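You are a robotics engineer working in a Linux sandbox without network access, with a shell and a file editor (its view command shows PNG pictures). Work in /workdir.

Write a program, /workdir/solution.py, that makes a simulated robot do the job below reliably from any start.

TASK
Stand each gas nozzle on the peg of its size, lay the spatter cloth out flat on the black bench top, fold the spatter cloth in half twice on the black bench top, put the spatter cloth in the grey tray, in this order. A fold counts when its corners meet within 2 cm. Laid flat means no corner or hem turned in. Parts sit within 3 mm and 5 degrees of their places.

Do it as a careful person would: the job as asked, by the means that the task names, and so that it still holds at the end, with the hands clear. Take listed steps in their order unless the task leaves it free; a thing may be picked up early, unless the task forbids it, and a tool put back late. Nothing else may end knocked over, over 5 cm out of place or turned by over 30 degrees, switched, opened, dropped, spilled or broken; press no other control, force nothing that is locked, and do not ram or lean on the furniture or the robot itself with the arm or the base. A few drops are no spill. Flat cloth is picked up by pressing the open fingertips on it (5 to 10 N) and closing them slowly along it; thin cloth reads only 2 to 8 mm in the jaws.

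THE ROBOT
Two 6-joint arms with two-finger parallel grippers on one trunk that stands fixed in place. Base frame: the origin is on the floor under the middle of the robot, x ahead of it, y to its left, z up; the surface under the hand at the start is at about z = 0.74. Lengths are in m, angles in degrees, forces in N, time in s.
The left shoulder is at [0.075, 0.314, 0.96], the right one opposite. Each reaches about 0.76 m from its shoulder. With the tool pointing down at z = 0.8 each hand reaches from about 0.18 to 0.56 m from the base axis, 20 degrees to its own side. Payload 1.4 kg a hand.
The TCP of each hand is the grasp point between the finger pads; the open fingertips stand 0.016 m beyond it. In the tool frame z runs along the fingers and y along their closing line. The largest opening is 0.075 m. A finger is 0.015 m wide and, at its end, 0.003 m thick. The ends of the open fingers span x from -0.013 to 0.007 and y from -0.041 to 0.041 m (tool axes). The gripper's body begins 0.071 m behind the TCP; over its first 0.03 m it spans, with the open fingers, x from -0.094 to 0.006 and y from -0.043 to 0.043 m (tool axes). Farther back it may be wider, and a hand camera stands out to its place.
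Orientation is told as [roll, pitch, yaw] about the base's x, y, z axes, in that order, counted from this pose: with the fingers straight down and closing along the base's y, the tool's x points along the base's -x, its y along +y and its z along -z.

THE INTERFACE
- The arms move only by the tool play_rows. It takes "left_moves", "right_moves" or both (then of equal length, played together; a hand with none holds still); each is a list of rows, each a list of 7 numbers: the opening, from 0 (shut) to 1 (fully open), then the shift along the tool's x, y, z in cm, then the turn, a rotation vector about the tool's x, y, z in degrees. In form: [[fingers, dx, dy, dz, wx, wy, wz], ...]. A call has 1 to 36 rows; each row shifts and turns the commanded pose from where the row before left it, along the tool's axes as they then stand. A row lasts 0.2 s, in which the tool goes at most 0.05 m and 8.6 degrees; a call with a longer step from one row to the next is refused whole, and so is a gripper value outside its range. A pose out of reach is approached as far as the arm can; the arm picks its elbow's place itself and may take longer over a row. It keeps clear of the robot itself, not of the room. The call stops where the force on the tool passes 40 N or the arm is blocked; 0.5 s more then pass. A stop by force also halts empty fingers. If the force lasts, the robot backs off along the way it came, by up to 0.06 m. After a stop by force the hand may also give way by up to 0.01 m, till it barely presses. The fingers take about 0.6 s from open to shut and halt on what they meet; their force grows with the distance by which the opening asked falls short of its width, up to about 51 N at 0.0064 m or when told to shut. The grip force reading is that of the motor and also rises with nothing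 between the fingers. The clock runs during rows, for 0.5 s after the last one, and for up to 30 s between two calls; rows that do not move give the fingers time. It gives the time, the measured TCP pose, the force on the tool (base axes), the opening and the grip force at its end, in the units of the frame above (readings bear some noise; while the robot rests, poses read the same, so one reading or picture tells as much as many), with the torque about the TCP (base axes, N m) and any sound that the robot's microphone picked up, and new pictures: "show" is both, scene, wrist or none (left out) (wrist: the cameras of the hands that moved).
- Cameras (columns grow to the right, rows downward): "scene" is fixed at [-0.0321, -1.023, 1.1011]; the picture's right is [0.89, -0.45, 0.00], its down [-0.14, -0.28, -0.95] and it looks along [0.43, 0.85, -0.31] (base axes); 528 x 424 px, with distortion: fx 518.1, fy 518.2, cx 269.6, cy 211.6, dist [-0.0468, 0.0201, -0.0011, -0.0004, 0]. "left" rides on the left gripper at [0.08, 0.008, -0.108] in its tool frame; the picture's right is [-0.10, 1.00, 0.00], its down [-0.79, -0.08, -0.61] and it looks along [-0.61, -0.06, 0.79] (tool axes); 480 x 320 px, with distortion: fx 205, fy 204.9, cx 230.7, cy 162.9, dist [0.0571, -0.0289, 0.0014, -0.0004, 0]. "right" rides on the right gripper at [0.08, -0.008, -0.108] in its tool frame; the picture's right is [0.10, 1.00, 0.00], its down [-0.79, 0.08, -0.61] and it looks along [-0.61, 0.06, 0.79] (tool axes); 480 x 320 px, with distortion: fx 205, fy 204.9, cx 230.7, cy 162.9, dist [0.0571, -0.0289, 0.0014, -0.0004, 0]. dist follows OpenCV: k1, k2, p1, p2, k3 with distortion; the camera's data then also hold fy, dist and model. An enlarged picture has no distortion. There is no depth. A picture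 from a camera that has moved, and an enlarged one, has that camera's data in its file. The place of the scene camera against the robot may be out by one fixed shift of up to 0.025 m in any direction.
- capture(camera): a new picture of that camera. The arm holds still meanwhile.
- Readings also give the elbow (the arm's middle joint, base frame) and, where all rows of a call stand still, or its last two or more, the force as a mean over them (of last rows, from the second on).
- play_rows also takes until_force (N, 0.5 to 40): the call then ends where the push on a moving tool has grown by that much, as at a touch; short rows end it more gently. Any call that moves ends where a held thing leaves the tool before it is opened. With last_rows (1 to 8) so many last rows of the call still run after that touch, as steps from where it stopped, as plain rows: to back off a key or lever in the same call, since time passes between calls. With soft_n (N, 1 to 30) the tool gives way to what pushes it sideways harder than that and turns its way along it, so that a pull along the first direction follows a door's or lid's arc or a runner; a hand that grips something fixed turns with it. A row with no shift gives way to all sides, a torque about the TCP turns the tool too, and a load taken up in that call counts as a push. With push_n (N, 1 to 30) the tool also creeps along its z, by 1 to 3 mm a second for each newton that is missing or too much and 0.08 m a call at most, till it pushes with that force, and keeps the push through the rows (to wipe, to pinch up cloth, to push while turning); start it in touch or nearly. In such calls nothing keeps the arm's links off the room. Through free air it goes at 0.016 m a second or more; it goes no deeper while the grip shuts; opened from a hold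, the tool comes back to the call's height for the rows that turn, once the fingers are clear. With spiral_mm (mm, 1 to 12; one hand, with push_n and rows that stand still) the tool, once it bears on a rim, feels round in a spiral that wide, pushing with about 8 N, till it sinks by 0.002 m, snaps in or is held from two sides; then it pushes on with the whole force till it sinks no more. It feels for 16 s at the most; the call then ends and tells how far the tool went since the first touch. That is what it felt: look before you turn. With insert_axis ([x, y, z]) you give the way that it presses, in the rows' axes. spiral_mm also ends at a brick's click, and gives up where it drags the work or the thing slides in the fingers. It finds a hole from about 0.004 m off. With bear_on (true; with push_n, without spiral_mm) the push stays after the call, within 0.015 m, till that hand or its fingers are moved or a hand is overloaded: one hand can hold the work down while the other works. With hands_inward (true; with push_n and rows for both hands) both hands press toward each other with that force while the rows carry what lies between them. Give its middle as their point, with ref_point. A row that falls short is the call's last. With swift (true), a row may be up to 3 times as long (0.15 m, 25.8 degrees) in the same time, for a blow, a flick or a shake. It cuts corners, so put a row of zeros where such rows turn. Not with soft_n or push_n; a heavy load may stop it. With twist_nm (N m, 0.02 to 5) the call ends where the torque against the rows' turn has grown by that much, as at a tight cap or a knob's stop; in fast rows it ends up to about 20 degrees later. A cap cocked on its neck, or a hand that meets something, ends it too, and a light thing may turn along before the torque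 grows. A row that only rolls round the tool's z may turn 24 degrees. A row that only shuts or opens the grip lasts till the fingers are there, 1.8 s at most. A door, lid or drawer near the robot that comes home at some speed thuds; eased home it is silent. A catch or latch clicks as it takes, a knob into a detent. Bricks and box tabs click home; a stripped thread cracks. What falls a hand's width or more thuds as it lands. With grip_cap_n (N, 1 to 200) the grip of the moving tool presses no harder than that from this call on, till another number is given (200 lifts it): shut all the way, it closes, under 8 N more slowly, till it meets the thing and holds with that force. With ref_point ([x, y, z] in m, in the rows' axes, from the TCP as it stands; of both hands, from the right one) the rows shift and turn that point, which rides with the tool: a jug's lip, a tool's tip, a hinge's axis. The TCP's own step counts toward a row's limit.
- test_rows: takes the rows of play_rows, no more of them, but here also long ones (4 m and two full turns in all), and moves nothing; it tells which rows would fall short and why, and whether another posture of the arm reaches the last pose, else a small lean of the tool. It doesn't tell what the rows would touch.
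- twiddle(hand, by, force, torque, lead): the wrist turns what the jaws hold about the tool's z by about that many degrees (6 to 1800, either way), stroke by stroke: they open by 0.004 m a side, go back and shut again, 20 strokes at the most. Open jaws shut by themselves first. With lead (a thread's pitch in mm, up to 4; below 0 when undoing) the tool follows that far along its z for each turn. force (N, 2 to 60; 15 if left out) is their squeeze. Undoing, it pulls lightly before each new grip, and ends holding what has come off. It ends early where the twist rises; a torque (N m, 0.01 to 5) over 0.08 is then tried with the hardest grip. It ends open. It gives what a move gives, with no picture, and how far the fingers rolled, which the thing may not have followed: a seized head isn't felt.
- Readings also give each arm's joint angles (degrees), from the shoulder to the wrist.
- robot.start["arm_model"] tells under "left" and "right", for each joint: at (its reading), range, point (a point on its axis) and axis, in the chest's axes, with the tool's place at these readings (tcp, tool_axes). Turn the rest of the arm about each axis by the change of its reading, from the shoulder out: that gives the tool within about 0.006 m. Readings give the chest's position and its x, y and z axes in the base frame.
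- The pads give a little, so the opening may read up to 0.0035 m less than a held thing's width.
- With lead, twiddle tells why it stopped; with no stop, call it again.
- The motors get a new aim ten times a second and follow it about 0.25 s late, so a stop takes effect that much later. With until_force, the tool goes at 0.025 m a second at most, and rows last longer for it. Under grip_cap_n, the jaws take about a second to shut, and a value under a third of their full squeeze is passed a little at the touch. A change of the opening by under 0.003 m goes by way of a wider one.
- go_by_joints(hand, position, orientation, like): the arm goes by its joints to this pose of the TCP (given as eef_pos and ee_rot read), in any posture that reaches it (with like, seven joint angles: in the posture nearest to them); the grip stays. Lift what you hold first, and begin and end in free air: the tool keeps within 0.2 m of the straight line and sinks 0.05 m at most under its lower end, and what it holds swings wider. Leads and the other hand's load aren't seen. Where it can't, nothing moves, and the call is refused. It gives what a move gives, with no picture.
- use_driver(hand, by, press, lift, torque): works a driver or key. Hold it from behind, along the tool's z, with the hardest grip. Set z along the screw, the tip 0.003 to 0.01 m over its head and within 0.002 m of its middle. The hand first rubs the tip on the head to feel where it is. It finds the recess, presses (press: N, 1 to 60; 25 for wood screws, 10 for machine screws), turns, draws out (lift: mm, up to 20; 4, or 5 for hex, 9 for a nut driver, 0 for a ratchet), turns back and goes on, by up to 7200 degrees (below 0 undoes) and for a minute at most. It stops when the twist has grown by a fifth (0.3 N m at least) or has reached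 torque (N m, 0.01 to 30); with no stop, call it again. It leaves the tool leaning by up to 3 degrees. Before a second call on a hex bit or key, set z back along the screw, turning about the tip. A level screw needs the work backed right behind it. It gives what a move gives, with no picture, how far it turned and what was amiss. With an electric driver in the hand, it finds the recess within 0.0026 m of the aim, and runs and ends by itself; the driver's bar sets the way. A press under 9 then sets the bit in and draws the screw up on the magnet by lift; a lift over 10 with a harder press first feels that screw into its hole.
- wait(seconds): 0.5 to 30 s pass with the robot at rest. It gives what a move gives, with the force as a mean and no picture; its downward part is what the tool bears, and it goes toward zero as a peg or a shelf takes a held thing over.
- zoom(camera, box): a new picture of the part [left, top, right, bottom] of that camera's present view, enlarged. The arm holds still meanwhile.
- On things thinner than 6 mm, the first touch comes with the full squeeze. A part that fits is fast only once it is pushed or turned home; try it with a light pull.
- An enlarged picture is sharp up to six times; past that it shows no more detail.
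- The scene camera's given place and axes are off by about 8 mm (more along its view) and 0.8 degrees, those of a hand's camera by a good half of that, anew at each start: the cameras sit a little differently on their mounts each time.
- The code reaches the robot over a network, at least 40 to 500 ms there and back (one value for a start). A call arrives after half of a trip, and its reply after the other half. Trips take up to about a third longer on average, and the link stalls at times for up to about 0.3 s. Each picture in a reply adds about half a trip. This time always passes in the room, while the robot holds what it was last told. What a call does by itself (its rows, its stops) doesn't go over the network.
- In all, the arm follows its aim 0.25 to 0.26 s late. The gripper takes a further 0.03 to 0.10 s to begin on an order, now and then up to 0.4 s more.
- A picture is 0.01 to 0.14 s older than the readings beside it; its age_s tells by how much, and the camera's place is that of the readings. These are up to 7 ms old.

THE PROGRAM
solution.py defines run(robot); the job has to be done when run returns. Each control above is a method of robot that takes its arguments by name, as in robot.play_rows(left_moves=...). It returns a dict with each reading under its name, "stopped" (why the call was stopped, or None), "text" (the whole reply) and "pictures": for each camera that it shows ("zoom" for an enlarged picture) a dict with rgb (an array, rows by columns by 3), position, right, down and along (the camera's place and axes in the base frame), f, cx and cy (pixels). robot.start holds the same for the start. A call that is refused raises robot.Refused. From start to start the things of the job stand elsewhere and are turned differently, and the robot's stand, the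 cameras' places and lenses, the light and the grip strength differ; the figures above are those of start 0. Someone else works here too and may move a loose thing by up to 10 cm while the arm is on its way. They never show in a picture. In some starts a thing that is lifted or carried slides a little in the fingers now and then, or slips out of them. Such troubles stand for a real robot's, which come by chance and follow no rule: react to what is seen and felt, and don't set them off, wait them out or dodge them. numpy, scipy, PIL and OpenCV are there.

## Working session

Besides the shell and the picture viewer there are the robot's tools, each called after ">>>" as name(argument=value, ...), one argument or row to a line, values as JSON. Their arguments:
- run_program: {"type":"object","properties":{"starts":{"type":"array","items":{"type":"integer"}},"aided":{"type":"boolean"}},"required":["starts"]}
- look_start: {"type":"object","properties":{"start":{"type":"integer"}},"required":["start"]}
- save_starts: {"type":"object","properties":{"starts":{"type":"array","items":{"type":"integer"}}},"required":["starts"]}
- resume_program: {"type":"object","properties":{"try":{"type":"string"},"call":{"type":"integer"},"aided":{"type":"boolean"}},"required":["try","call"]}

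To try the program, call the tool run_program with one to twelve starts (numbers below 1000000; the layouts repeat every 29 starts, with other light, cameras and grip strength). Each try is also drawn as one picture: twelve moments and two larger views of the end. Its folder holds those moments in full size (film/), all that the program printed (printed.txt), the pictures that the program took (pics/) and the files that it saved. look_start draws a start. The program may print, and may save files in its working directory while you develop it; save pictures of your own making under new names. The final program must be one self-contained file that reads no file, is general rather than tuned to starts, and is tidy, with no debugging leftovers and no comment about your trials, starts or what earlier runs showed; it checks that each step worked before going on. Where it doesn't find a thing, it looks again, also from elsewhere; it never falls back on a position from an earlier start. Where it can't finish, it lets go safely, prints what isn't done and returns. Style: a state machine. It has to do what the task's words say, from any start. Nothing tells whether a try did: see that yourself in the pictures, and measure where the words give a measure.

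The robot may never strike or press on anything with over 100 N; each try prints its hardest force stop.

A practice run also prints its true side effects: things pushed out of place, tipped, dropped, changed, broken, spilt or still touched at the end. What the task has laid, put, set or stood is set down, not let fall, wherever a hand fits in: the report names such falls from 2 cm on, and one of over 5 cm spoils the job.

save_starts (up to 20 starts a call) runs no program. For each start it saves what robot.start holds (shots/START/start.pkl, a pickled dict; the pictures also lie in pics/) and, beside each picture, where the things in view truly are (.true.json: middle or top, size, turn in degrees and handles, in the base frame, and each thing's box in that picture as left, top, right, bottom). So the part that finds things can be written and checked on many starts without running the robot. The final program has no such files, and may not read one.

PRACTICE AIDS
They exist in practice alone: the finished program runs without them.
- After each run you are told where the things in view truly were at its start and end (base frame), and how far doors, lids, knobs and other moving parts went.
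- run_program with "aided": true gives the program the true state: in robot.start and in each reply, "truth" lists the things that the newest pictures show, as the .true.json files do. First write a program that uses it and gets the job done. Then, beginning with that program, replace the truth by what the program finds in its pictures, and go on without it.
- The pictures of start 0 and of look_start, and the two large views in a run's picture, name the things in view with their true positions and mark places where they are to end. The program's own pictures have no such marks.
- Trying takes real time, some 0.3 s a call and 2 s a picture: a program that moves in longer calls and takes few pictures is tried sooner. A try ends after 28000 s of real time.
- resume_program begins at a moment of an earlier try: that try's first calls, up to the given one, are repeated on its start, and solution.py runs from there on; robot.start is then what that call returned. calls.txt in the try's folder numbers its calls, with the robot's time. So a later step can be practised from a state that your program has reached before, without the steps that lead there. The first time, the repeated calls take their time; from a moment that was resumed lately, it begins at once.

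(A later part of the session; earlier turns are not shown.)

```bash
cd /workdir; cat src/60_nozzles.py src/50_survey.py
```

```text
# ---------------------------------------------------------------- standing the nozzles

def upright_grasp(size, foot, R):
    """The TCP that holds the round foot of an upright nozzle just behind the fingertips."""
    height = nozzle_height(size) / 4 + 0.0025 + 0.005 * length(R[:2, 2])
    return foot + UP * height - R[:, 2] * (TIP - 0.006)


def lying_grasp(nozzle, forward, tilt):
    """The pose that holds a lying nozzle across its foot; the hand faces the foot or, with -1, the mouth."""
    R = pointing(heading(-forward * nozzle.axis), tilt)
    middle = nozzle.p + nozzle.axis * 0.36 * nozzle_height(nozzle.size)
    p = middle - R[:, 2] * (TIP - 0.005)
    lowest = p[2] + R[2, 2] * TIP - 0.007 * abs(R[2, 0])
    return p + UP * max(0.0, middle[2] - nozzle_radius(nozzle.size) + 0.0045 - lowest), R


def nozzle_opening(size, room):
    return 2 * (nozzle_radius(size) + room)


class NozzleWork:
    """Finds the nozzles and stands them on their pegs with one hand."""

    # along and across the strip, the hand's yaw
    LOOKS = [(-0.09, 0.15, 0), (0.07, 0.17, 60), (0.04, 0.15, -60), (-0.16, 0.26, 45),
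             (0.0, 0.33, 60), (0.0, -0.08, -50), (-0.2, 0.02, 0), (0.14, 0.0, 0), (-0.05, 0.0, 80),
             (-0.05, 0.0, -80), (-0.14, -0.16, -40), (0.15, 0.35, 30), (-0.1, 0.45, 70)]
    HOVER = 0.075
    ROOMY = 0.008

    def __init__(self, arm, strip, room):
        self.arm, self.strip, self.room = arm, strip, room
        self.loose, self.seated = {}, set()
        self.clearance = self.origin = None

    # ---- looking

    def look(self, around=None, margin=0.0):
        """A picture in which the nozzles on their pegs are covered."""
        view = self.arm.look(around, margin)
        for size in self.seated:
            view.hide(nozzle_rings(size)[0] * [1.3, 1.3, 1.1] + self.strip.seat(size))
        return view

    def search(self):
        """Looks round until every nozzle is accounted for."""
        self.loose = {}
        for x, y, yaw in self.LOOKS:
            if len(self.loose) + len(self.seated) == len(SIZES):
                break
            pose = self.arm.viewpoint(self.strip.point(x, y), 0.3, yaw)
            if pose is None:
                continue
            self.arm.travel(*pose, grip=1.0)
            view = self.look()
            self.room.add(view)
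            self.clearance = self.room.clearances(low_things=False)
            for spot in brown_spots(view):
                known = any(length((spot - other.centre)[:2]) < 0.02 for other in self.loose.values())
                if not known and self.clearance([spot])[0] > -0.01:
                    self.enter(self.identify(spot))

    def enter(self, nozzle):
        if nozzle is None or nozzle.size in self.seated:
            return
        if nozzle.upright and length(nozzle.p - self.strip.seat(nozzle.size)) < 0.007:
            self.seated.add(nozzle.size)
            self.loose.pop(nozzle.size, None)
        else:
            self.loose[nozzle.size] = nozzle

    def identify(self, place, margin=0.04, finders=(standing_nozzle, lying_nozzle)):
        """The nozzle that an enlarged picture shows near this place, or None."""
        view = self.look([at(place, BENCH + 0.02)], margin)
        spots = [spot for spot in brown_spots(view) if length((spot - place)[:2]) < 0.025]
        if not spots:
            return None
        spot = min(spots, key=lambda spot: length((spot - place)[:2]))
        floor = BENCH + PLATE[2] if self.strip.covers(spot) else FLOOR
        nozzle = max((find(view, spot, floor) for find in finders), key=lambda nozzle: nozzle.worth)
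        return nozzle if nozzle.fits else None

    # ---- planning

    def gap(self, size, p, R, room):
        """How clear of everything but this nozzle and its peg the open gripper stays at a pose."""
        body = gripper_points(nozzle_opening(size, room))
        points = body @ R.T + p
        heights = points[:, 2] - BENCH
        gaps = [0.012, (self.clearance(points) + 0.2 * heights).min() - 0.01,
                heights[body[:, 2] < -0.05].min(),
                np.maximum(points[:, 0] - STAND[0], points[:, 2] - STAND[1]).min() + 0.008]
        if not self.strip.covers(p + R[:, 2] * 0.01):
            beside = np.abs((points - self.strip.p) @ self.strip.R) - PLATE * [0.5, 0.5, 1]
            gaps.append(beside.max(1).min())
        rods = [(other.p, other.axis, nozzle_radius(other.size), nozzle_height(other.size))
                for other in self.loose.values() if other.size != size]
        rods += [(self.strip.seat(other), UP, nozzle_radius(other), nozzle_height(other))
                 if other in self.seated else (self.strip.seat(other), UP, other / 2000, PEG_HEIGHT)
                 for other in SIZES if other != size]
        for foot, axis, radius, height in rods:
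            along = (points - foot) @ axis
            beside = np.linalg.norm(np.cross(points - foot, axis), axis=1) - radius
            gaps.append(np.max([beside, along - height, -along], axis=0).min())
        return min(gaps)

    def way_out(self, R):
        """The way in which the hand comes and goes; leant back, it has to follow its fingers."""
        return UP if R[2, 0] <= 0 else -R[:, 2]

    def reaches(self, p, R):
        return self.arm.reaches(p, R) and self.arm.reaches(p + self.way_out(R) * self.HOVER, R)

    def best_yaw(self, size, foot, tilt, room, liked):
        """The yaw that keeps the hand clearest of other things there, with that clearance."""
        outward, options = heading(foot - self.arm.chain.shoulder), []
        for yaw in outward + np.arange(-100, 101, 10):
            R = pointing(yaw, tilt)
            gap = self.gap(size, upright_grasp(size, foot, R), R, room)
            options.append((gap - abs(yaw - liked) * 3e-5, yaw))
        for gap, yaw in sorted(options, reverse=True):
            R = pointing(yaw, tilt)
            if self.reaches(upright_grasp(size, foot, R), R):
                return gap, yaw
        return -np.inf, outward

    def plan(self, nozzle):
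        """The worth of the best way to move an upright nozzle, and the hand's axes at both ends."""
        seat, plans = self.strip.seat(nozzle.size), [(-np.inf, None, None)]
        for tilt in (0, 10, 20, 28, 35, 41, 46, 49):
            put_gap, put_yaw = self.best_yaw(nozzle.size, seat, tilt, 0.005, 0)
            if put_gap > -np.inf:
                gap, yaw = self.best_yaw(nozzle.size, nozzle.p, tilt, 0.008, put_yaw)
                plans.append((min(gap, put_gap, self.ROOMY), pointing(yaw, tilt), pointing(put_yaw, tilt)))
                if plans[-1][0] >= self.ROOMY:
                    break
        return max(plans, key=lambda plan: plan[0])

    def choose(self):
        """The largest upright nozzle that can be taken freely, else the one with the most room."""
        options = [(-np.inf, None, None, None)]
        for size in sorted(self.loose, reverse=True):
            if self.loose[size].upright:
                options.append((*self.plan(self.loose[size]), self.loose[size]))
                if options[-1][0] >= self.ROOMY:
                    break
        return max(options, key=lambda option: option[0])

    def lying_grasps(self, nozzle):
        """The gap, the hand's facing and its tilt for each grasp in reach."""
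        grasps = []
        for forward, tilt in itertools.product((1, -1), (-38, -32, -20, 0, 15, 28, 36, 41, 45)):
            pose = lying_grasp(nozzle, forward, tilt)
            if self.reaches(*pose):
                grasps.append((self.gap(nozzle.size, *pose, 0.006), forward, tilt))
        return grasps

    def settings(self, nozzle, grasp, tilt):
        """Free poses with this tilt that set the held nozzle down, each with the nozzle as it then is."""
        foot, axis = grasp[1].T @ (nozzle.p - grasp[0]), grasp[1].T @ nozzle.axis
        places = [self.strip.point(x, y) for x in (-0.04, 0.02, -0.1, 0.08) for y in (0.14, 0.2, 0.1)]
        others = [other.centre for other in self.loose.values() if other.size != nozzle.size]
        for place, yaw in itertools.product(places, (0, 60, -60, 90, -90, 30, -30)):
            R, moved = pointing(yaw, tilt), copy.copy(nozzle)
            moved.axis = R @ axis
            moved.p = at(place, FLOOR + nozzle_radius(nozzle.size) * length(moved.axis[:2]))
            p = moved.p - R @ foot
            if (all(length((other - place)[:2]) > 0.06 for other in others)
                    and self.gap(nozzle.size, p, R, 0.008) > 0.004 and self.reaches(p, R)):
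                yield (p, R), moved

    def righting(self, nozzle):
        """A grasp from which one turn of the hand stands the lying nozzle up, and that pose."""
        grasps = [grasp[1:] for grasp in self.lying_grasps(nozzle) if grasp[0] > 0.002]
        for swing, (forward, tilt) in itertools.product((84, 78, 73), grasps):
            if -38 <= tilt - forward * swing <= 46:
                grasp = lying_grasp(nozzle, forward, tilt)
                for pose, _ in self.settings(nozzle, grasp, tilt - forward * swing):
                    return forward, tilt, pose
        return None

    def shifting(self, nozzle):
        """A grasp and a pose that lay the nozzle down where it can be stood up."""
        for gap, forward, tilt in sorted(self.lying_grasps(nozzle), reverse=True):
            if gap > -0.006:
                for pose, moved in self.settings(nozzle, lying_grasp(nozzle, forward, tilt), tilt):
                    if self.righting(moved):
                        return forward, tilt, pose
        return None

    # ---- handling

    def take(self, nozzle, grasp, room):
        """Picks the nozzle up at the pose grasp(nozzle); gives its foot and axis in the tool's axes."""
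        arm, size = self.arm, nozzle.size
        finders = [standing_nozzle if nozzle.upright else lying_nozzle]
        p, R = grasp(nozzle)
        way = self.way_out(R)
        arm.travel(p + way * self.HOVER, R, nozzle_opening(size, room) / FULL_OPENING, height=0.84)
        for height in (0.033, 0.003):
            nozzle = self.identify(nozzle.centre, 0.03, finders)
            if nozzle is None or nozzle.size != size or length(turn_vector(R.T @ grasp(nozzle)[1])) > 0.5:
                raise Trouble(f'the {size} mm nozzle is not where it was')
            p, R = grasp(nozzle)
            arm.move(p + way * height, R, step=0.012, tries=1)
        arm.move(p, R, step=0.005, within=0.002)
        self.origin = p, R = arm.pose()
        arm.set_grip(0.0)
        if abs(arm.width - 2 * nozzle_radius(size) + 0.0014) > 0.003:
            self.release()
            raise Trouble(f'the {size} mm nozzle is not in the fingers')
        del self.loose[size]
        arm.move(p + way * self.HOVER, R, step=0.02, tries=1)
        return R.T @ (nozzle.p - p) * [1, 0, 1], unit(R.T @ nozzle.axis * [1, 0, 1])

    def holds(self):
        return self.arm.grip == 0 and self.arm.width > 0.008

    def check_hold(self):
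        if not self.holds():
            raise Trouble('the nozzle has slipped out')

    def creep(self, shift):
        self.arm.play([[0.0, *(self.arm.reading()[1].T @ shift * 100), 0, 0, 0]])

    def release(self):
        arm = self.arm
        p, R = arm.pose()
        width = max(arm.width, 0.02)
        arm.play([[(width + more) / FULL_OPENING, *STILL] for more in (0.005, 0.012, 0.012)])
        arm.move(p + self.way_out(R) * 0.065, R, step=0.015, tries=1)

    def set_down(self, p, R):
        """Lowers the held nozzle till the bench bears it, and lets go."""
        arm = self.arm
        arm.travel(p + UP * 0.05, R, height=0.85)
        arm.move(p + UP * 0.012, R, step=0.012, within=0.004, tries=2)
        start = arm.pose()[0][2]
        for count in range(1, 11):
            self.creep(at(0.5 * (p - arm.pose()[0]), -0.002))
            if arm.pose()[0][2] - start + 0.002 * count > 0.005:
                break
        self.release()

    def put_down(self):
        """Takes a nozzle that the hand still holds back to where it was, and lifts the hand clear."""
        if self.holds():
            self.set_down(*self.origin)
        p, R = self.arm.pose()
        if p[2] < 0.82:
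            self.arm.move(at(p, 0.84), R, step=0.02, tries=1)

    def aim(self, size, foot, axis):
        """The pose that seats the held nozzle, from pictures of the peg and of the fingers."""
        view = self.arm.look()
        fit = self.strip.fit(view, (0.002, 0.008), (6, 4, 3, 2))
        change = fit.x if fit.share > 0.4 and fit.hits > 30 else np.zeros(6)
        back = turn(change[3:]).T
        top = view.p + back @ (self.strip.seat(size) + UP * PEG_HEIGHT - view.p - change[:3])
        p, R = view.tool_p, view.tool_R
        view = self.arm.look([p + R @ (foot + axis * 0.015)], 0.028)
        held = max((Nozzle(view, size, p + R @ foot, R @ axis, [shift, shift, 0.003, swing, swing, 0.001],
                           (20, 12, 7, 4, 2.5)) for shift, swing in ((0.001, 0.03), (0.003, 0.15))),
                   key=lambda held: held.worth * (1.0 if held.axis @ R @ axis > 0.998 else 0.85))
        if held.share > 0.45:
            foot, axis = R.T @ (held.p - p), R.T @ held.axis
        R = turn(np.cross(R @ axis, back @ UP)) @ R
        return top - UP * PEG_HEIGHT - R @ foot, R

    def line_up(self, top, R):
        """Brings the nozzle just over the peg's head; the soft joints need many small steps."""
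        self.arm.move(top + UP * 0.01, R, step=0.004, tries=1)
        for _ in range(12):
            gap = top - self.arm.pose()[0]
            sink = np.clip(gap[2] + 0.0035, -0.002, 0.001)
            if length(gap[:2]) < 0.0007 and sink > -0.001:
                break
            self.creep(at(np.clip(0.55 * gap, -0.002, 0.002), sink))

    def feel_round(self, top, yaw):
        """Slides the nozzle about on the peg's head till it drops."""
        arm, level = self.arm, self.arm.pose()[0][2]
        offsets = [direction(yaw + angle) * radius for radius, step in ((0.0015, 60), (0.003, 30))
                   for angle in range(180, 540, step)]
        for offset in offsets:
            for attempt in range(3):
                gap, force = (top - arm.pose()[0])[:2] + offset, arm.value('ft_force')[2]
                if attempt and length(gap) < 0.0006:
                    break
                self.creep(at(np.clip(0.7 * gap, -0.0015, 0.0015), -0.001 * (force < 3) + 0.0007 * (force > 7)))
                if arm.pose()[0][2] < level - 0.003 or not self.holds():
                    return

    def insert(self, home, R):
        """Lowers the nozzle over the peg; tells whether it went home."""
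        arm, top = self.arm, home + UP * PEG_HEIGHT
        self.line_up(top, R)
        self.check_hold()
        start = arm.pose()[0][2]
        for count in range(1, 13):
            self.creep(at(0.5 * (top - arm.pose()[0]), -0.0015))
            if arm.pose()[0][2] < top[2] - 0.007:
                break
            if arm.pose()[0][2] - start + 0.0015 * count > 0.004:
                self.feel_round(top, heading(-R[:, 0]))
                break
        for _ in range(8):
            level = arm.pose()[0][2]
            self.creep(-UP * 0.003)
            if arm.value('ft_force')[2] > 8 and level - arm.pose()[0][2] < 0.001:
                break
        self.check_hold()
        return arm.pose()[0][2] - home[2] < 0.006

    def sits(self, size, place):
        """Whether an enlarged picture shows this nozzle down on its peg."""
        nozzle = standing_nozzle(self.look([place + UP * 0.02], 0.035), place, place[2], [size])
        return nozzle.fits and length(nozzle.p - place) < 0.006

    def seat(self, nozzle, take_R, put_R):
        arm, size = self.arm, nozzle.size
        foot, axis = self.take(nozzle, lambda seen: (upright_grasp(size, seen.p, take_R), take_R), 0.008)
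        home, R = self.strip.seat(size) - put_R @ foot, put_R
        self.check_hold()
        arm.travel(home + UP * 0.065, R, height=0.84)
        for ahead in (0.0, -0.002, 0.002):
            self.check_hold()
            arm.move(home + UP * (PEG_HEIGHT + 0.018), R, step=0.012, within=0.004, tries=2)
            self.check_hold()
            home, R = self.aim(size, foot, axis)
            if self.insert(home + at(direction(heading(-R[:, 0])) * ahead, 0), R):
                break
        else:
            raise Trouble(f'the {size} mm nozzle does not go on its peg')
        p, R = arm.pose()
        self.release()
        if not self.sits(size, at(p + R @ foot, self.strip.seat(size)[2])):
            raise Trouble(f'the {size} mm nozzle is not seen on its peg')
        self.seated.add(size)

    def stand_up(self, nozzle):
        """Stands a lying nozzle on the bench, or else lays it where that can be done."""
        plan = self.righting(nozzle) or self.shifting(nozzle)
        if plan is None:
            raise Trouble(f'the {nozzle.size} mm nozzle lies out of reach')
        forward, tilt, (p, R) = plan
        foot, _ = self.take(nozzle, lambda seen: lying_grasp(seen, forward, tilt), 0.006)
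        self.check_hold()
        self.set_down(p, R)
        self.enter(self.identify(p + R @ foot))

    def move_one(self):
        worth, take_R, put_R, nozzle = self.choose()
        lying = [other for other in self.loose.values() if not other.upright]
        if lying and worth < 0.003:
            self.stand_up(max(lying, key=lambda other: max(self.lying_grasps(other), default=(-1,))))
        elif worth > -0.01:
            self.seat(nozzle, take_R, put_R)
        else:
            raise Trouble('no nozzle can be taken')


# ---------------------------------------------------------------- the survey

class Survey:
    """Finds the peg strip and learns from it how the hands lie against their readings."""

    FIRST_LOOKS = [(0.33, 0.22, 75), (0.33, 0.40, -75), (0.33, 0.05, 75), (0.40, 0.30, 0),
                   (0.25, 0.45, 0), (0.30, -0.05, 0)]
    # along and across the strip, the camera's distance, the hand's yaw
    LEFT_LOOKS = [(0.0, 0.06, 0.3, 70), (-0.03, 0.08, 0.27, -75), (0.05, 0.0, 0.24, -10),
                  (-0.08, -0.02, 0.22, -40)]
    # the hand's place against the strip's near end, its height and its yaw
    RIGHT_LOOKS = [(0.08, -0.2, 0.93, 75), (0.02, -0.13, 0.86, 20), (0.12, -0.1, 0.88, 45),
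                   (0.04, -0.17, 0.92, -30)]

    def __init__(self, left, right):
        self.left, self.right = left, right
        self.calibration, self.views = None, []

    @property
    def strip(self):
        return self.calibration.strip

    def make(self):
        self.right.park()
        self.views = [self.find_strip()]
        for x, y, distance, yaw in self.LEFT_LOOKS:
            self.take(self.left.look_at(self.strip.point(x, y), distance, yaw))
        self.left.park()
        for x, y, z, yaw in self.RIGHT_LOOKS:
            p = at(self.strip.point(-PLATE[0] / 2) + [x, y, 0], z)
            self.take(self.right.look_from(p, yaw))
        return self.refine()

    def find_strip(self):
        for x, y, yaw in self.FIRST_LOOKS:
            view = self.left.look_from([x, y, 0.97], yaw)
            rough = spot_strip(view)
            if rough is None:
                continue
            ways = [Strip(*rough.pose[:2], rough.pose[2] + half) for half in (0, np.pi)]
            fit, strip = max(((way.search(view, (0.012, 0.04)), way) for way in ways),
                             key=lambda pair: pair[0].hits)
            if fit.share > 0.5 and fit.hits > 60:
                self.calibration = Calibration([self.left, self.right], strip)
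                self.calibration.add(view, fit)
                return view
        raise Trouble('the peg strip is not to be seen')

    def take(self, view):
        if view is not None:
            self.views.append(view)
            self.learn(view, (0.008, 0.04))

    def learn(self, view, sigma):
        fit = self.strip.search(view.arm.placed(view), sigma)
        if fit.share > 0.5 and fit.hits > 40:
            self.calibration.add(view, fit)
            return True
        return False

    def refine(self):
        """Goes through all views again with the cameras' mounts measured."""
        arms = [self.left, self.right]
        for arm in arms:
            arm.find_fingers([view for view in self.views if view.arm is arm])
        self.calibration = Calibration(arms, self.strip)
        found = [self.strip.search(view.arm.placed(view), (0.006, 0.02)) for view in self.views]
        good = [(view, fit) for view, fit in zip(self.views, found)
                if fit.share > 0.5 and fit.hits > 40]
        self.calibration.add_all(good)
        return all(sum(view.arm is arm for view, _ in good) >= 2 for arm in arms)
```

```bash
cd /workdir; cat src/20_vision.py; cat dev/y.sh dev/y22.py dev/yj.py dev/hook.py
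```

```text
# ---------------------------------------------------------------- pictures

class View:
    """An undistorted picture with the place (p) and axes (R) of its camera."""

    def __init__(self, picture):
        self.f = float(picture['f'])
        self.centre = np.array([picture['cx'], picture['cy']], float)
        self.p = np.array(picture['position'], float)
        axes = np.array([picture['right'], picture['down'], picture['along']]).T
        self.R = Rotation.from_matrix(axes).as_matrix()
        self.rgb = np.ascontiguousarray(picture['rgb'])
        self.size = np.array(self.rgb.shape[1::-1])
        if 'dist' in picture:
            ideal = np.array([[self.f, 0, self.centre[0]], [0, self.f, self.centre[1]], [0, 0, 1]])
            real = ideal.copy()
            real[1, 1] = picture.get('fy', self.f)
            maps = cv2.initUndistortRectifyMap(real, np.array(picture['dist'], float), None, ideal,
                                               tuple(self.size), cv2.CV_32FC1)
            self.rgb = cv2.remap(self.rgb, *maps, cv2.INTER_CUBIC, borderMode=cv2.BORDER_REPLICATE)
        red, green, blue = cv2.split(cv2.GaussianBlur(self.rgb.astype(np.float32), (0, 0), 0.8))
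        warmth = (red - blue) / (red + blue + 20)
        self.light = np.log(red + green + blue + 30)
        grey = (np.abs(warmth) < 0.2) & (self.light < 6.1)
        self.warmth = warmth - (np.median(warmth[grey]) if grey.sum() > 2000 else 0.0)
        self.redness = (red - green) / (red + green + 20)
        self.hidden = np.zeros(self.light.shape, np.uint8)

    def local(self, points):
        return (np.atleast_2d(points) - self.p) @ self.R

    def flatten(self, local):
        return self.f * local[:, :2] / np.maximum(local[:, 2:], 1e-3) + self.centre

    def pixels(self, points):
        return self.flatten(self.local(points))

    def on_plane(self, pixels, z):
        pixels = np.atleast_2d(pixels)
        rays = np.c_[(pixels - self.centre) / self.f, np.ones(len(pixels))] @ self.R.T
        return self.p + rays * (z - self.p[2]) / np.minimum(rays[:, 2:], -1e-3)

    def shows(self, points, margin=2):
        pixels = self.pixels(points)
        inside = ((pixels >= margin) & (pixels < self.size - 1 - margin)).all(1)
        cells = pixels[inside].round().astype(int)
        inside[inside] = self.hidden[cells[:, 1], cells[:, 0]] == 0
        return inside

    def hide(self, body):
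        """Marks what a convex body covers."""
        ahead = body[self.local(body)[:, 2] > 0.005]
        if len(ahead) > 2:
            pixels = np.clip(self.pixels(ahead), -20000, 20000).round().astype(np.int32)
            cv2.fillConvexPoly(self.hidden, cv2.convexHull(pixels), 1)

    def pale(self):
        """How much lighter than the bench top each pixel is, and which ones have no colour."""
        plain = (np.abs(self.warmth) < 0.07) & (self.hidden == 0)
        bench = np.percentile(self.light[plain], 35) if plain.any() else np.inf
        return self.light - bench, plain

    def from_above(self, image, grid, z):
        """The image on a level plane, and where on that plane it is really seen."""
        points = grid.points(z)
        pixels = self.pixels(points).astype(np.float32).reshape(*grid.shape, 2)
        return (cv2.remap(image, pixels, None, cv2.INTER_LINEAR),
                self.shows(points).reshape(grid.shape))


class Grid:
    """A map of the bench: rows run along x, columns along y."""

    def __init__(self, low, high, step):
        self.low, self.step = np.array(low[:2], float), step
        self.shape = tuple(np.ceil((np.array(high[:2]) - self.low) / step).astype(int))

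    def points(self, z):
        cells = np.indices(self.shape).reshape(2, -1).T
        return np.c_[self.place(cells), np.full(len(cells), z)]

    def place(self, cells):
        return self.low + np.asarray(cells) * self.step

    def cell(self, places):
        return (np.asarray(places)[..., :2] - self.low) / self.step


def best_box(view, votes, grid, z, size, yaws):
    """Match, place and yaw of the level rectangle with the most votes inside and least around."""
    votes, seen = view.from_above(votes.astype(np.float32), grid, z)
    reach = int((length(size[:2]) / 2 + 0.03) / grid.step)
    offsets = np.stack(np.mgrid[-reach:reach + 1, -reach:reach + 1], -1) * grid.step
    matches = []
    for yaw in yaws:
        beyond = np.maximum(np.abs(offsets @ direction(yaw)) - size[0] / 2,
                            np.abs(offsets @ across(direction(yaw))) - size[1] / 2)
        inside, rim = beyond < 0, (beyond >= 0) & (beyond < 0.02)
        kernel = (inside / inside.sum() - rim / rim.sum()).astype(np.float32)
        match = cv2.filter2D(votes * seen, -1, kernel, borderType=cv2.BORDER_CONSTANT)
        matches.append((match.max(), grid.place(np.unravel_index(match.argmax(), grid.shape)), yaw))
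    return max(matches, key=lambda found: found[0])


def outline(view, vertices, R, t, gap):
    """Points along the outline of a convex body, with their outward normals in the picture."""
    local = vertices @ R.T + t
    ahead = local[:, 2] > 0.03
    if ahead.sum() < 3:
        return np.zeros((0, 3)), np.zeros((0, 2))
    vertices, local = vertices[ahead], local[ahead]
    pixels = view.flatten(local)
    first = cv2.convexHull(pixels.astype(np.float32), returnPoints=False).ravel()
    second = np.roll(first, -1)
    sides = pixels[second] - pixels[first]
    lengths = np.linalg.norm(sides, axis=1) + 1e-9
    ends = np.r_[0, np.cumsum(lengths)]
    along = np.arange(0, ends[-1], gap)
    side = np.searchsorted(ends, along, 'right') - 1
    share = (along - ends[side]) / lengths[side]
    near, far = local[first[side], 2], local[second[side], 2]
    share = (share * near / (share * near + (1 - share) * far))[:, None]
    points = vertices[first[side]] * (1 - share) + vertices[second[side]] * share
    return points, sides[side][:, ::-1] * [1, -1] / lengths[side, None]


def seek_edges(image, pixels, normals, reach, least):
    """The steepest fall of the image along each normal, and whether it is a real edge."""
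    steps = np.arange(-reach - 1, reach + 1.01, 0.5)
    line = pixels[:, None] + steps[None, :, None] * normals[:, None]
    values = map_coordinates(image, [line[..., 1], line[..., 0]], order=1, mode='nearest')
    fall = -2 * np.gradient(values, axis=1)
    best = np.argmax(fall[:, 2:-2] * (1 - 0.3 * (steps[2:-2] / reach) ** 2), axis=1) + 2
    before, peak, after = (fall[np.arange(len(best)), best + k] for k in (-1, 0, 1))
    fine = np.clip((before - after) / (2 * (before - 2 * peak + after) - 1e-9), -1, 1)
    return pixels + (steps[best] + fine / 2)[:, None] * normals, peak > least


def robust_steps(misfit, x, sigma, scale):
    """Gauss-Newton steps with a prior at zero; also gives the information in the data."""
    for _ in range(2):
        errors = misfit(x)
        slopes = np.array([(misfit(x + 1e-5 * e) - errors) / 1e-5 for e in np.eye(len(x))])
        weighted = slopes / (scale ** 2 + errors ** 2) / 8
        information = weighted @ slopes.T
        x = x - np.linalg.solve(information + np.diag(sigma ** -2.0),
                                weighted @ errors + x / sigma ** 2)
    return x, information


class Fit:
    """Pulls a model onto the edges of a picture.

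    parts: (vertices, image, least edge, gap in pixels, top of the usable outline) each;
    placing(x) gives the model's turn and shift in the camera's axes.
    """

    def __init__(self, view, parts, placing, sigma, reaches, x=None):
        sigma = np.array(sigma, float)
        self.x = np.zeros(len(sigma)) if x is None else x
        self.information = np.zeros((len(sigma),) * 2)
        self.hits, self.share = 0, 0.0
        for reach in reaches:
            R, t = placing(self.x)
            found = [self.edges(view, part, R, t, reach) for part in parts]
            points, normals, edges, real = (np.concatenate(column) for column in zip(*found))
            if real.sum() < 6:
                return

            def misfit(x, use=real):
                R, t = placing(x)
                return ((view.flatten(points[use] @ R.T + t) - edges[use]) * normals[use]).sum(1)

            self.x, self.information = robust_steps(misfit, self.x, sigma, max(0.5, reach / 5))
        errors = np.abs(misfit(self.x, slice(None)))
        close = real & (errors < 0.7 + view.f / 1200)
        self.hits, self.share = int(close.sum()), float(close.mean())

    @staticmethod
    def edges(view, part, R, t, reach):
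        vertices, image, least, gap, top = part
        points, normals = outline(view, vertices, R, t, gap)
        local = points @ R.T + t
        keep = view.shows(local @ view.R.T + view.p) & (points[:, 2] <= top)
        if not keep.any():
            return np.zeros((0, 3)), np.zeros((0, 2)), np.zeros((0, 2)), np.zeros(0, bool)
        edges, real = seek_edges(image, view.flatten(local[keep]), normals[keep], reach, least)
        return points[keep], normals[keep], edges, real


# ---------------------------------------------------------------- the fingers in the picture

def finger_outline(opening):
    """Points on the outline of both fingertips and the way it runs there (tool axes)."""
    corners = np.array([[0.0065, 0.0063, -0.008], [0.0065, 0.0023, 0.014], [0.0065, 0, 0.014],
                        [-0.005, 0, 0.014], [-0.0248, 0, -0.011]]) + [0, opening / 2, 0]
    points, ways = [], []
    for side in (-1, 1):
        chain = corners * [1, side, 1]
        for start, end, count in zip(chain, chain[1:], (10, 3, 5, 8)):
            points += [start + (k + 0.5) / count * (end - start) for k in range(count)]
            ways += [(end - start) * side] * count
    return np.array(points), np.array(ways)


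def finger_shift(view, light, R, t, opening):
    """How far the fingers lie from where the camera's nominal mount would put them."""
    points, ways = finger_outline(opening)

    def pixels(points):
        return view.flatten(points @ R.T + t)

    runs = pixels(points + 0.01 * ways) - pixels(points)
    normals = runs[:, ::-1] * [-1, 1] / np.linalg.norm(runs, axis=1)[:, None]
    down, right = np.gradient(light)
    trials = np.mgrid[-14:15, -14:15, -14:15:2].reshape(3, -1).T / 1000
    cells = pixels((points + trials[:, None]).reshape(-1, 3)).round().astype(int)
    columns, rows = cells.reshape(len(trials), -1, 2).transpose(2, 0, 1)
    rise = right[rows, columns] * normals[:, 0] + down[rows, columns] * normals[:, 1]
    shift = trials[np.clip(rise, -0.05, 0.12).sum(1).argmax()]
    for _ in range(3):
        edges, real = seek_edges(-light, pixels(points + shift), normals, 2, 0.02)

        def misfit(x):
            return ((pixels(points + x) - edges) * normals).sum(1)[real]

        shift, _ = robust_steps(misfit, shift, np.full(3, 0.005), 0.2)
    return shift, (np.abs(misfit(shift)) < 0.6).sum() / len(points)


def gripper_bodies(opening):
    """Convex pieces that cover the fingers and the gripper's body (tool axes)."""
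    lower = np.array([[0.007, 0, 0.016], [0.007, 0.003, 0.016], [-0.007, 0, 0.016],
                      [0.007, 0.008, -0.012], [-0.028, 0, -0.012], [-0.028, 0.004, -0.012]])
    upper = np.array([[0.008, 0, -0.06], [0.008, 0.029, -0.06], [-0.075, 0, -0.06],
                      [-0.075, 0.012, -0.06], [0.006, 0.022, -0.08], [-0.09, 0, -0.075]])
    pieces = [lower, np.vstack([lower[3:], [[0.007, 0, -0.012]], upper])]
    body = np.array([[x, y, z] for x in (-0.094, 0.008) for y in (-0.05, 0.05)
                     for z in (-0.068, -0.1)])
    return [(piece + [0, opening / 2, 0]) * [1, side, 1]
            for piece in pieces for side in (-1, 1)] + [body]


def gripper_points(opening):
    """Points all through the fingers, the gripper's body and its camera (tool axes)."""
    camera = np.array([[x, y, z] for x in (0.03, 0.105) for y in (-0.03, 0.03)
                       for z in (-0.09, -0.135)])
    return np.vstack([np.linspace(body[:, None], body[None], 7).reshape(-1, 3)
                      for body in gripper_bodies(opening) + [camera]])


# ---------------------------------------------------------------- the peg strip

PLATE_BODY = np.array([[x, y, z] for x in np.linspace(-PLATE[0] / 2, PLATE[0] / 2, 36)
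                       for y in (-PLATE[1] / 2, PLATE[1] / 2) for z in (0, PLATE[2])])
PEG_HEADS = [np.vstack([ring(size / 2000 - 0.00035, PLATE[2] + PEG_HEIGHT - 0.0019, x),
                        ring(size / 2000 - 0.00125, PLATE[2] + PEG_HEIGHT, x)])
             for size, x in PEG_X.items()]


class Strip:
    """Where the peg strip lies; its own x runs from the smallest peg to the largest."""

    def __init__(self, x, y, yaw):
        self.pose = np.array([x, y, yaw])
        self.p, self.R = np.array([x, y, BENCH]), turn(UP * yaw)

    def point(self, x, y=0.0, z=0.0):
        return self.p + self.R @ [x, y, z]

    def seat(self, size):
        return self.point(PEG_X[size], 0.0, PLATE[2])

    def space(self):
        """Points round the strip with the nozzles on it."""
        return np.array([self.point(x, y * wide, z) for x in np.linspace(-0.16, 0.16, 17)
                         for y in (-1, 1) for wide, z in ((0.022, PLATE[2]), (0.014, 0.06))])

    def covers(self, point, margin=0.0):
        return bool((np.abs((point - self.p) @ self.R)[:2] < PLATE[:2] / 2 + margin).all())

    def fit(self, view, sigma, reaches, x=None):
        """Fits the correction of the camera's pose that puts the strip on its picture."""
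        view = copy.copy(view)
        brown = cv2.dilate((view.warmth > 0.22).astype(np.uint8), np.ones((7, 7)))
        view.hidden = view.hidden | brown
        parts = [(PLATE_BODY, -view.warmth, 0.012, 8, 1.0)]
        parts += [(head, view.warmth, 0.012, 3, 1.0) for head in PEG_HEADS]

        def placing(x):
            back = (turn(x[3:]) @ view.R).T
            return back @ self.R, back @ (self.p - view.p - x[:3])

        return Fit(view, parts, placing, np.repeat(sigma, 3), reaches, x)

    def search(self, view, sigma):
        """Like fit, for a camera whose pose may be degrees out."""
        starts = [np.r_[0, 0, 0, x, y, 0] * sigma[1] for x in (-1, 0, 1) for y in (-1, 0, 1)]
        fits = [self.fit(view, sigma, (14, 9, 6, 4, 2), x) for x in starts]
        return max(fits, key=lambda fit: fit.hits)


def spot_strip(view):
    """A rough place of the strip: the best match of a blue bar in the view from above."""
    grid = Grid(view.p[:2] - 0.55, view.p[:2] + 0.55, 0.005)
    blue = (view.warmth < -0.06) & (view.redness < -0.04) & (view.light > 5.0)
    votes = blue - 0.3 * (np.abs(view.warmth) < 0.06)
    match, place, yaw = best_box(view, votes, grid, BENCH + PLATE[2], PLATE, range(-90, 90, 6))
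    return Strip(*place, np.radians(yaw)) if match > 0.3 else None


# ---------------------------------------------------------------- nozzles

def nozzle_radius(size):
    return size / 2000 + 0.0035


def nozzle_height(size):
    return 0.024 + 0.0009 * size


def nozzle_rings(size):
    """Foot, shoulder, neck and mouth of a nozzle, and the bore in its mouth."""
    radius, height = nozzle_radius(size), nozzle_height(size)
    neck = 0.48 * radius + 0.0015
    body = np.vstack([ring(radius - 0.0004, 0.0), ring(radius, 0.39 * height),
                      ring(neck, height - 0.003), ring(neck - 0.0009, height)])
    return body, ring(0.342 * radius, height)


class Nozzle:
    """A nozzle as fitted to a picture: the middle of its foot (p) and its axis."""

    def __init__(self, view, size, p, axis, sigma, reaches):
        body, bore = nozzle_rings(size)
        parts = [(body, view.warmth, 0.02, 2.5, nozzle_height(size) - 0.0035)]
        if unit(view.p - p) @ axis > 0.25:
            parts.append((bore, -view.light, 0.06, 2.5, 1.0))
        axes = Rotation.align_vectors([axis], [UP])[0].as_matrix()
        middle = UP * nozzle_height(size) / 2
        centre = p + axes @ middle

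        def placing(x):
            R = turn(x[3:]) @ axes
            return view.R.T @ R, view.R.T @ (centre + x[:3] - R @ middle - view.p)

        fit = Fit(view, parts, placing, sigma, reaches)
        self.size, self.axis = size, turn(fit.x[3:]) @ axis
        self.centre = centre + fit.x[:3]
        self.p = self.centre - self.axis * middle[2]
        self.share, self.worth = fit.share, fit.hits * fit.share
        self.fits = fit.share > 0.55 and fit.hits > 25
        self.upright = self.axis[2] > 0.7


def brown_spots(view):
    """Places where something of a nozzle's colour and bulk is seen."""
    brown = (view.warmth > 0.12) & (view.redness > 0.06) & (view.hidden == 0)
    brown = cv2.morphologyEx(brown.astype(np.uint8), cv2.MORPH_OPEN, np.ones((3, 3)))
    count, labels, boxes, middles = cv2.connectedComponentsWithStats(brown)
    spots = []
    for k in range(1, count):
        place = view.on_plane(middles[k], BENCH + 0.015)[0]
        area = boxes[k, 4] * (view.local(place)[0, 2] / view.f) ** 2
        if length(place - view.p) < 0.55 and 0.00006 < area < 0.0035:
            if np.median(view.light[labels == k]) < 5.9:
                spots.append(place)
    return spots


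def nozzle_reaches(view, place):
    reach = np.clip(0.007 * view.f / length(place - view.p), 4, 30)
    return reach, reach * 0.6, max(2.5, reach * 0.3), 2.5


def standing_nozzle(view, place, z, sizes=SIZES):
    """The best fit of an upright nozzle near this place."""
    sigma = [0.01, 0.01, 0.001, 0.005, 0.005, 0.005]
    return max((Nozzle(view, size, at(place, z), UP, sigma, nozzle_reaches(view, place))
                for size in sizes), key=lambda nozzle: nozzle.worth)


def lying_nozzle(view, place, z):
    """The best fit of a nozzle that lies on its side near this place."""
    def fit(size, axis):
        centre = view.on_plane(view.pixels(place), z + nozzle_radius(size))[0]
        return Nozzle(view, size, centre - axis * nozzle_height(size) / 2, axis,
                      [0.006, 0.006, 0.001, 0.03, 0.03, 0.3], nozzle_reaches(view, place))

    rough = sorted((fit(size, at(direction(yaw), 0)) for size in (13, 22) for yaw in range(0, 360, 30)),
                   key=lambda nozzle: -nozzle.worth)
    return max((fit(size, unit(at(nozzle.axis, 0))) for nozzle in rough[:3] for size in SIZES),
               key=lambda nozzle: nozzle.worth)
#!/bin/bash
# y.sh experiment.py : lib + hook + ylib + experiment
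cd /workdir; python - <<P > /tmp/model.py
import pickle; print('MODEL =',repr(pickle.load(open('shots/0/start.pkl','rb'))['arm_model']))
P
cat src/[1-9]*.py dev/hook.py /tmp/model.py dev/ylib.py $1 > solution.py; python -m py_compile solution.py
exec(open('/workdir/dev/yj.py').read())
def go(y):
    J = setup(y)
    if y.k in (1, 5, 17, 26): ClothWork.TWIST = 0
    J.done = 1; J.rules[J.spread_out] = (3, J.check_flat); J.rules[J.lay_near_hem] = (5, J.check_flat); J.rules[J.lay_far_hem] = (2, J.check_flat)
    J.rules[J.unfold] = (1, J.check_flat); J.rules[J.wipe] = (3, J.check_quartered); J.rules[J.fold_first] = (2, J.check_flat)
    J.run(J.find_tray)
# the Job with true states logged
def cs(v): return str(v).replace(', ', ',')
def K(tag=''): return y.cloth(tag, log)
def short(k): return cs(mm(np.array([length((k[i] - k[i-3])[:2]) for i in range(4)]) - [LONG, SHORT] * 2))
def rel(k, way):
    k = k.copy(); k[:, :2] = k[:, :2] @ np.array([way, across(way)]).T; return k
def g1(k): return cs(mm(k[0, :2] - k[3, :2])) + cs(mm(k[1, :2] - k[2, :2]))
def g2(k, yaw=None):
    k = rel(k, direction(J.lie[1] if yaw is None else yaw)); o = k[1] * [1, 1, 0] + [0, 0, .74]
    return f'M{max(mm([length(a-b) for a in k for b in k]))} ' + ''.join(cs(mm(k[i] - o)) for i in (0, 3, 2))
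PW = []
def say(t):
    both(f'#{y.spy.n}', t, *PW); PW.clear()
def setup(y):
    global J, both
    old = both
    def both(*a): (log if ' pinch' in str(a[0]) else old)(*a)
    wrap(Hands, 'pinch', lambda h, r, *a, **k: PW.append('/'.join(str(m1(arm.width)) for arm in h.arms)))
    def seen(c): return cs(mm(side_lengths(c))) + f'b{max(mm([q.blunt for q in c]))}'
    def flat(j, r):
        k = K('flat')
        if j.cloth.passes: say(f'{j.cloth.passes[-1][0]} L{short(k)} s{seen(j.corners)}')
    wrap(Job, 'check_flat', flat)
    def half(j, r):
        k = K('half'); log('  seen', seen(j.corners))
        if r != j.fold_second: say(f'f1 {g1(k)} s{seen(j.corners)} {r.__name__[:6]}')
    wrap(Job, 'check_halved', half)
    wrap(Job, 'fold_second', lambda j, r: say(f'f2 y{round(j.lie[1])} ' + g2(K('f2'))))
    def held(w, *a): y.L.look(); K('held')
    wrap(ClothWork, 'shed', before=held)
    wrap(Job, 'wipe', lambda j, r: y.L.look([at(J.corners[3].p, BENCH)], .05))
    def quart(j, r):
        k = K('q'); log('  seen', seen(j.corners))
        (log if r == j.turn_to_tray else say)(f'q {g2(k)} s{seen(j.corners)} {r.__name__[:6]}')
    wrap(Job, 'check_quartered', quart)
    def carried(w, r, hands, *a):
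        if J.done == 4: y.R.look(); log('   carried', g2(K('carried'), w.room.tray.yaw + 90))
    wrap(ClothWork, 'carry', carried)
    def pinched(h, r, *a, **k):
        if J.done == 4: y.R.look(); log('   pinched', g2(K('pinched')))
    wrap(Hands, 'pinch', pinched)
    def tray(j, r):
        k = K('tray'); t = j.cloth.room.tray; say(f'tray {g2(k, t.yaw + 90)} out{mm(np.abs((k[:, :2] - t.p) @ np.array([t.way, across(t.way)]).T).max())} done{j.done}')
    wrap(Job, 'check_tray', tray)
    J = Job(y.spy); y.L, y.R, y.link = J.left, J.right, J.left.link
    wrap(Job, 'free_hands', before=lambda j: log(f'#{y.spy.n} FREE', traceback.format_exc()))
    y.calibrate(); J.nozzles = NozzleWork(y.L, y.strip, y.room)
    return J


# ================================================================ dev hook
import pickle, time, sys, traceback, os
np.set_printoptions(precision=4, suppress=True, linewidth=200)
LOG = open('log.txt', 'w', buffering=1)
T0 = time.time()
MODEL = None
def log(*a): print(*a, file=LOG)
def both(*a): log(*a); print(*a, flush=True)
class Spy:
    def __init__(s, robot):
        s.robot, s.Refused = robot, robot.Refused
        s.start = dict(robot.start); s.n = 0; s.pics = []; s.last = s.start
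        s.truth = {}; s.note(s.start)
        if 'arm_model' not in s.start:
            s.start['arm_model'] = MODEL
    def note(s, r):
        for t in r.get('truth') or []:
            s.truth[t['name'] + (' floor' if t['name'] == 'grey tray' and 'top' in t else '')] = t
    def thing(s, n):
        for k, t in s.truth.items():
            if k.startswith(n): return t
    def __getattr__(s, name):
        f = getattr(s.robot, name)
        def call(**kw):
            r = f(**kw); s.n += 1; s.note(r)
            if 'time_s' in r: s.last = r
            opt = {k: (len(v) if k.endswith('moves') else v) for k, v in kw.items()}
            txt = ''
            if name in ('play_rows', 'wait', 'go_by_joints'):
                for h in ('left', 'right'):
                    if h + '_moves' in kw or name == 'wait' or kw.get('hand') == h:
                        txt += f" | {h[0]} {r[h+'_eef_pos']} {r[h+'_ee_rot']} F{r[h+'_ft_force']} w{r[h+'_gripper_width']} {r[h+'_finger_force']}"
                x = {k: v for k, v in r.items() if not k.startswith(('left_', 'right_', 'chest', 'time_s', 'text', 'truth', 'pictures')) and v and 'joints allow' not in k}
                if x: txt += f' {x}'
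            log(f"#{s.n} t={s.last.get('time_s')} {name} {opt}{txt}")
            for cam, p in (r.get('pictures') or {}).items():
                s.pics.append(dict(p, n=s.n, cam=kw.get('camera', cam), box=kw.get('box'), truth=r.get('truth'),
                                   state={k: v for k, v in s.last.items() if k not in ('pictures', 'text', 'arm_model', 'truth')}))
            return r
        return call
    def save(s):
        pickle.dump(s.pics, open('log.pkl', 'wb'))
def draw_strip(view, strip, name):
    im = cv2.resize(view.rgb, None, fx=2, fy=2, interpolation=cv2.INTER_CUBIC)
    for body in [PLATE_BODY] + PEG_HEADS:
        pts, _ = outline(view, body, view.R.T @ strip.R, view.R.T @ (strip.p - view.p), 4)
        if len(pts):
            for u in view.pixels(pts @ strip.R.T + strip.p): cv2.circle(im, tuple(int(a) for a in np.clip(u * 2 + .5, -9, 9999)), 1, (255, 0, 255), -1)
    im[cv2.resize(view.hidden, None, fx=2, fy=2) > 0] //= 2
    cv2.imwrite(name, im[..., ::-1])
```

```bash
cd /workdir; cp -r src /tmp/src_c16; cat dev/lytest.py; cat dev/top.py | head -50; cat /tmp/t1.py | head -30; cat dev/y24.py; cat /tmp/ed.py; sed -n 1,200p dev/ylib.py | grep -n "def " 
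```

```text
import sys,time; __name__='x'; exec(open('/workdir/dev/top.py').read())
NAMES = dict(zip('ten thirteen sixteen nineteen twenty-two twenty-five'.split(),SIZES))
for run in sys.argv[1:]:
    P,view,arms,strip=rig(run); st=[]
    for p in P:
        if p['cam']=='left' and p['state']['left_finger_force']<3 and p['truth'] and p['box'] is not None:
            v=view(p)
            for t in p['truth']:
                if 'gas nozzle' in t['name'] and t['foot_top_z'][0]<.75:
                    c=np.array(t['centre']); u=v.pixels(c)[0]; size=NAMES[t['name'].split()[0]]
                    if not (v.shows(c)[0] and np.all(np.abs(u-v.size/2)<v.size*.2)): continue
                    sp=[q for q in brown_spots(v) if length((q-c)[:2])<.025]
                    if not sp: print('no spot',p['n'],size); continue
                    t0=time.time(); a=standing_nozzle(v,sp[0],FLOOR); b=lying_nozzle(v,sp[0],FLOOR)
                    if t['tilt']>10 or a.size!=size or b.worth>.7*a.worth or not a.fits:
                        print(run,p['n'],size,'tilt',t['tilt'],'| st',a.size,round(a.worth),round(a.share,2),'| ly',b.size,round(b.worth),round(b.share,2),b.axis.round(2),((b.centre-c)*1000).round(),t.get('yaw'),round(time.time()-t0,1))
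                    else: st.append((a.share,b.worth/a.worth))
    print(run,len(st),np.min(st,0).round(2) if st else '',np.max(st,0).round(2) if st else '')
# top.py out cols run=#n,n ... : rectified views with true corners
import sys; exec(open('/workdir/dev/lib.py').read())
import re
class Fake:
    def __init__(s, P): s.P = P; s.start = dict(START0, **P[0]['state']); s.start['arm_model'] = START0['arm_model']
def rig(run):
    P = pickle.load(open(f'/workdir/runs/{run}/log.pkl', 'rb')); k = int(run.split('start')[-1])
    cal = glob.glob(f'/workdir/runs/{run}/cal.pkl') or sorted(glob.glob(f'/workdir/runs/*_start{k}/cal.pkl'))
    cal = pickle.load(open(cal[-1], 'rb')); link = Link(Fake(P)); arms = {}
    for h, off, sh in (('left', cal[0], cal[1]), ('right', cal[2], cal[3])):
        p = next(p for p in P if p['cam'] == h and p['box'] is None); link.reading = p['state']; link.picture = lambda *a, p=p: p
        arms[h] = Arm(link, h); arms[h].offsets, arms[h].shift = off, sh
    def view(p):
        link.reading = p['state']; link.picture = lambda *a: p
        return arms[p['cam']].look()
    return P, view, arms, Strip(*cal[4])
def truth(P, n):
    for p in sorted(P, key=lambda p: abs(p['n'] - n + .1)):
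        for t in p['truth'] or []:
            if 'own_corners' in t: return np.array(t['own_corners'])
if __name__ == '__main__':
    ims = []
    for a in sys.argv[3:]:
        run, sel = a.split('='); P, view, _, _ = rig(run)
        for p in P:
            if p['n'] in map(int, sel[1:].split(',')) and p['cam'] != 'scene':
                v = view(p); K = truth(P, p['n']); y0 = round(K[1, 1] - .23, 2)
                g = Grid((.26, y0), (.68, y0 + .3), .001); im, seen = v.from_above(v.rgb, g, .745); im = im.copy(); im[~seen] //= 4
                for x in np.arange(.3, .68, .05): im[int(g.cell([[x, 0]])[0][0]), ::4] = 255
                for i, q in enumerate(K): cv2.circle(im, tuple(g.cell(q[None, :2])[0][::-1].round().astype(int).tolist()), 3, [(255,0,0),(0,255,0),(0,255,255),(255,0,255)][i], -1)
                ims.append(label(np.ascontiguousarray(im[::-1, ::-1]), f"{run.split('start')[-1]} #{p['n']} {p['cam'][0]}"))
    mont(ims, int(sys.argv[2]), f'/workdir/view/{sys.argv[1]}.png', 1)
import sys; sys.argv=['x']; __name__='t'
exec(open('/workdir/dev/top.py').read())
for run in sorted(glob.glob('/workdir/runs/081_*')):
    run=run.split('/')[-1]; P,view,arms,strip=rig(run); room=Room(strip)
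    C=ClothWork(arms['left'],arms['right'],room); out=[]
    for i,p in enumerate(P):
        if p['cam']=='left' and p['box'] is None and p['state']['left_eef_pos'][2]>.97 and p['n']>3:
            v=view(p); v.hide(strip.space()); o=Outline([v])
            if o.found: c=o.corners(); out.append(f"{o.area/LONG/SHORT:.2f}{'S' if C.is_spread(o,c) else '-'}{'' if o.whole else '?'}")
    ok=[]
    for yaw in (55,65,-55):
        try:
            for st in C.DRAPE: C.held_out(st,Hold(.36,(max(yaw,0),min(yaw,0)),(.04,0)))
            ok.append(1)
        except Trouble: ok.append(0)
    print(run[4:],round(C.near,3),round(C.middle,3),ok,' '.join(out))
def go(y):
    J = Job(y.spy); y.L, y.R, y.link = J.left, J.right, J.left.link
    wrap(Job, 'free_hands', before=lambda j: log(f'#{y.spy.n} FREE', traceback.format_exc()))
    def saved(j, r):
        pickle.dump((y.L.offsets, y.L.shift, y.R.offsets, y.R.shift, j.nozzles.strip.pose), open('cal.pkl', 'wb'))
    wrap(Job, 'survey', saved)
    wrap(NozzleWork, 'seat', before=lambda w, n, *a: log(f'#{y.spy.n} SEAT', n.size))
    wrap(NozzleWork, 'stand_up', before=lambda w, n: both(f'#{y.spy.n} STAND_UP', n.size))
    def find_tray(j): y.link.picture('scene'); y.L.look_at(j.nozzles.strip.point(0, .03), .3, 70)
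    Job.find_tray = find_tray
    J = Job(y.spy); y.L, y.R, y.link = J.left, J.right, J.left.link
    if y.k == 26:
        a = y.R; a.travel(np.array([.33, -.27, .86]), pointing(0))
        for yy, tilt, yaw in [(v, 0, 0) for v in (-.4, -.35, -.3, -.27, -.24, -.2, -.1)] + [(-.27, t, 0) for t in (-15, -8, 10)] + [(-.27, 0, w) for w in (-30, 30)]:
            out = []
            for xx in (.2, .22, .24, .26, .28):
                r = y.spy.test_rows(right_moves=[[float(v) for v in r] for r in a.rows([(*tips_at([xx, yy], -.004, pointing(yaw, tilt)), .6)], counts=[6])])
                log(yy, xx, r['text']); out.append('x' if 'would fall short' in r['text'] or 'row ' in r['text'] else 'o')
            log('PROBE', yy, tilt, yaw, ''.join(out))
    J.run(J.survey)
    both(f'#{y.spy.n} done', J.done, [(t['tilt'], mm(t['foot_top_z'][0] - .74)) for k, t in y.spy.truth.items() if 'gas nozzle' in k])
import re
def sub(path, old, new, count=1):
    s=open(path).read()
    assert old in s, (path, old[:60])
    open(path,'w').write(s.replace(old,new,count))
def cut(path, start, end, new):
    s=open(path).read(); i=s.index(start); j=s.index(end,i)
    open(path,'w').write(s[:i]+new+s[j:])
3:def mm(v): return (np.array(v, float) * 1000).round().astype(int).tolist()
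4:def m1(v): return (np.array(v, float) * 1000).round(1).tolist()
5:def wrap(cls, name, after=None, before=None):
7:    def g(self, *a, **k):
14:    def __init__(s, robot):
17:    def calibrate(s):
25:    def cloth(s, tag='', say=both):
33:def run(robot):
40:def pinch_note(h, r, goals, *a, **k):
```

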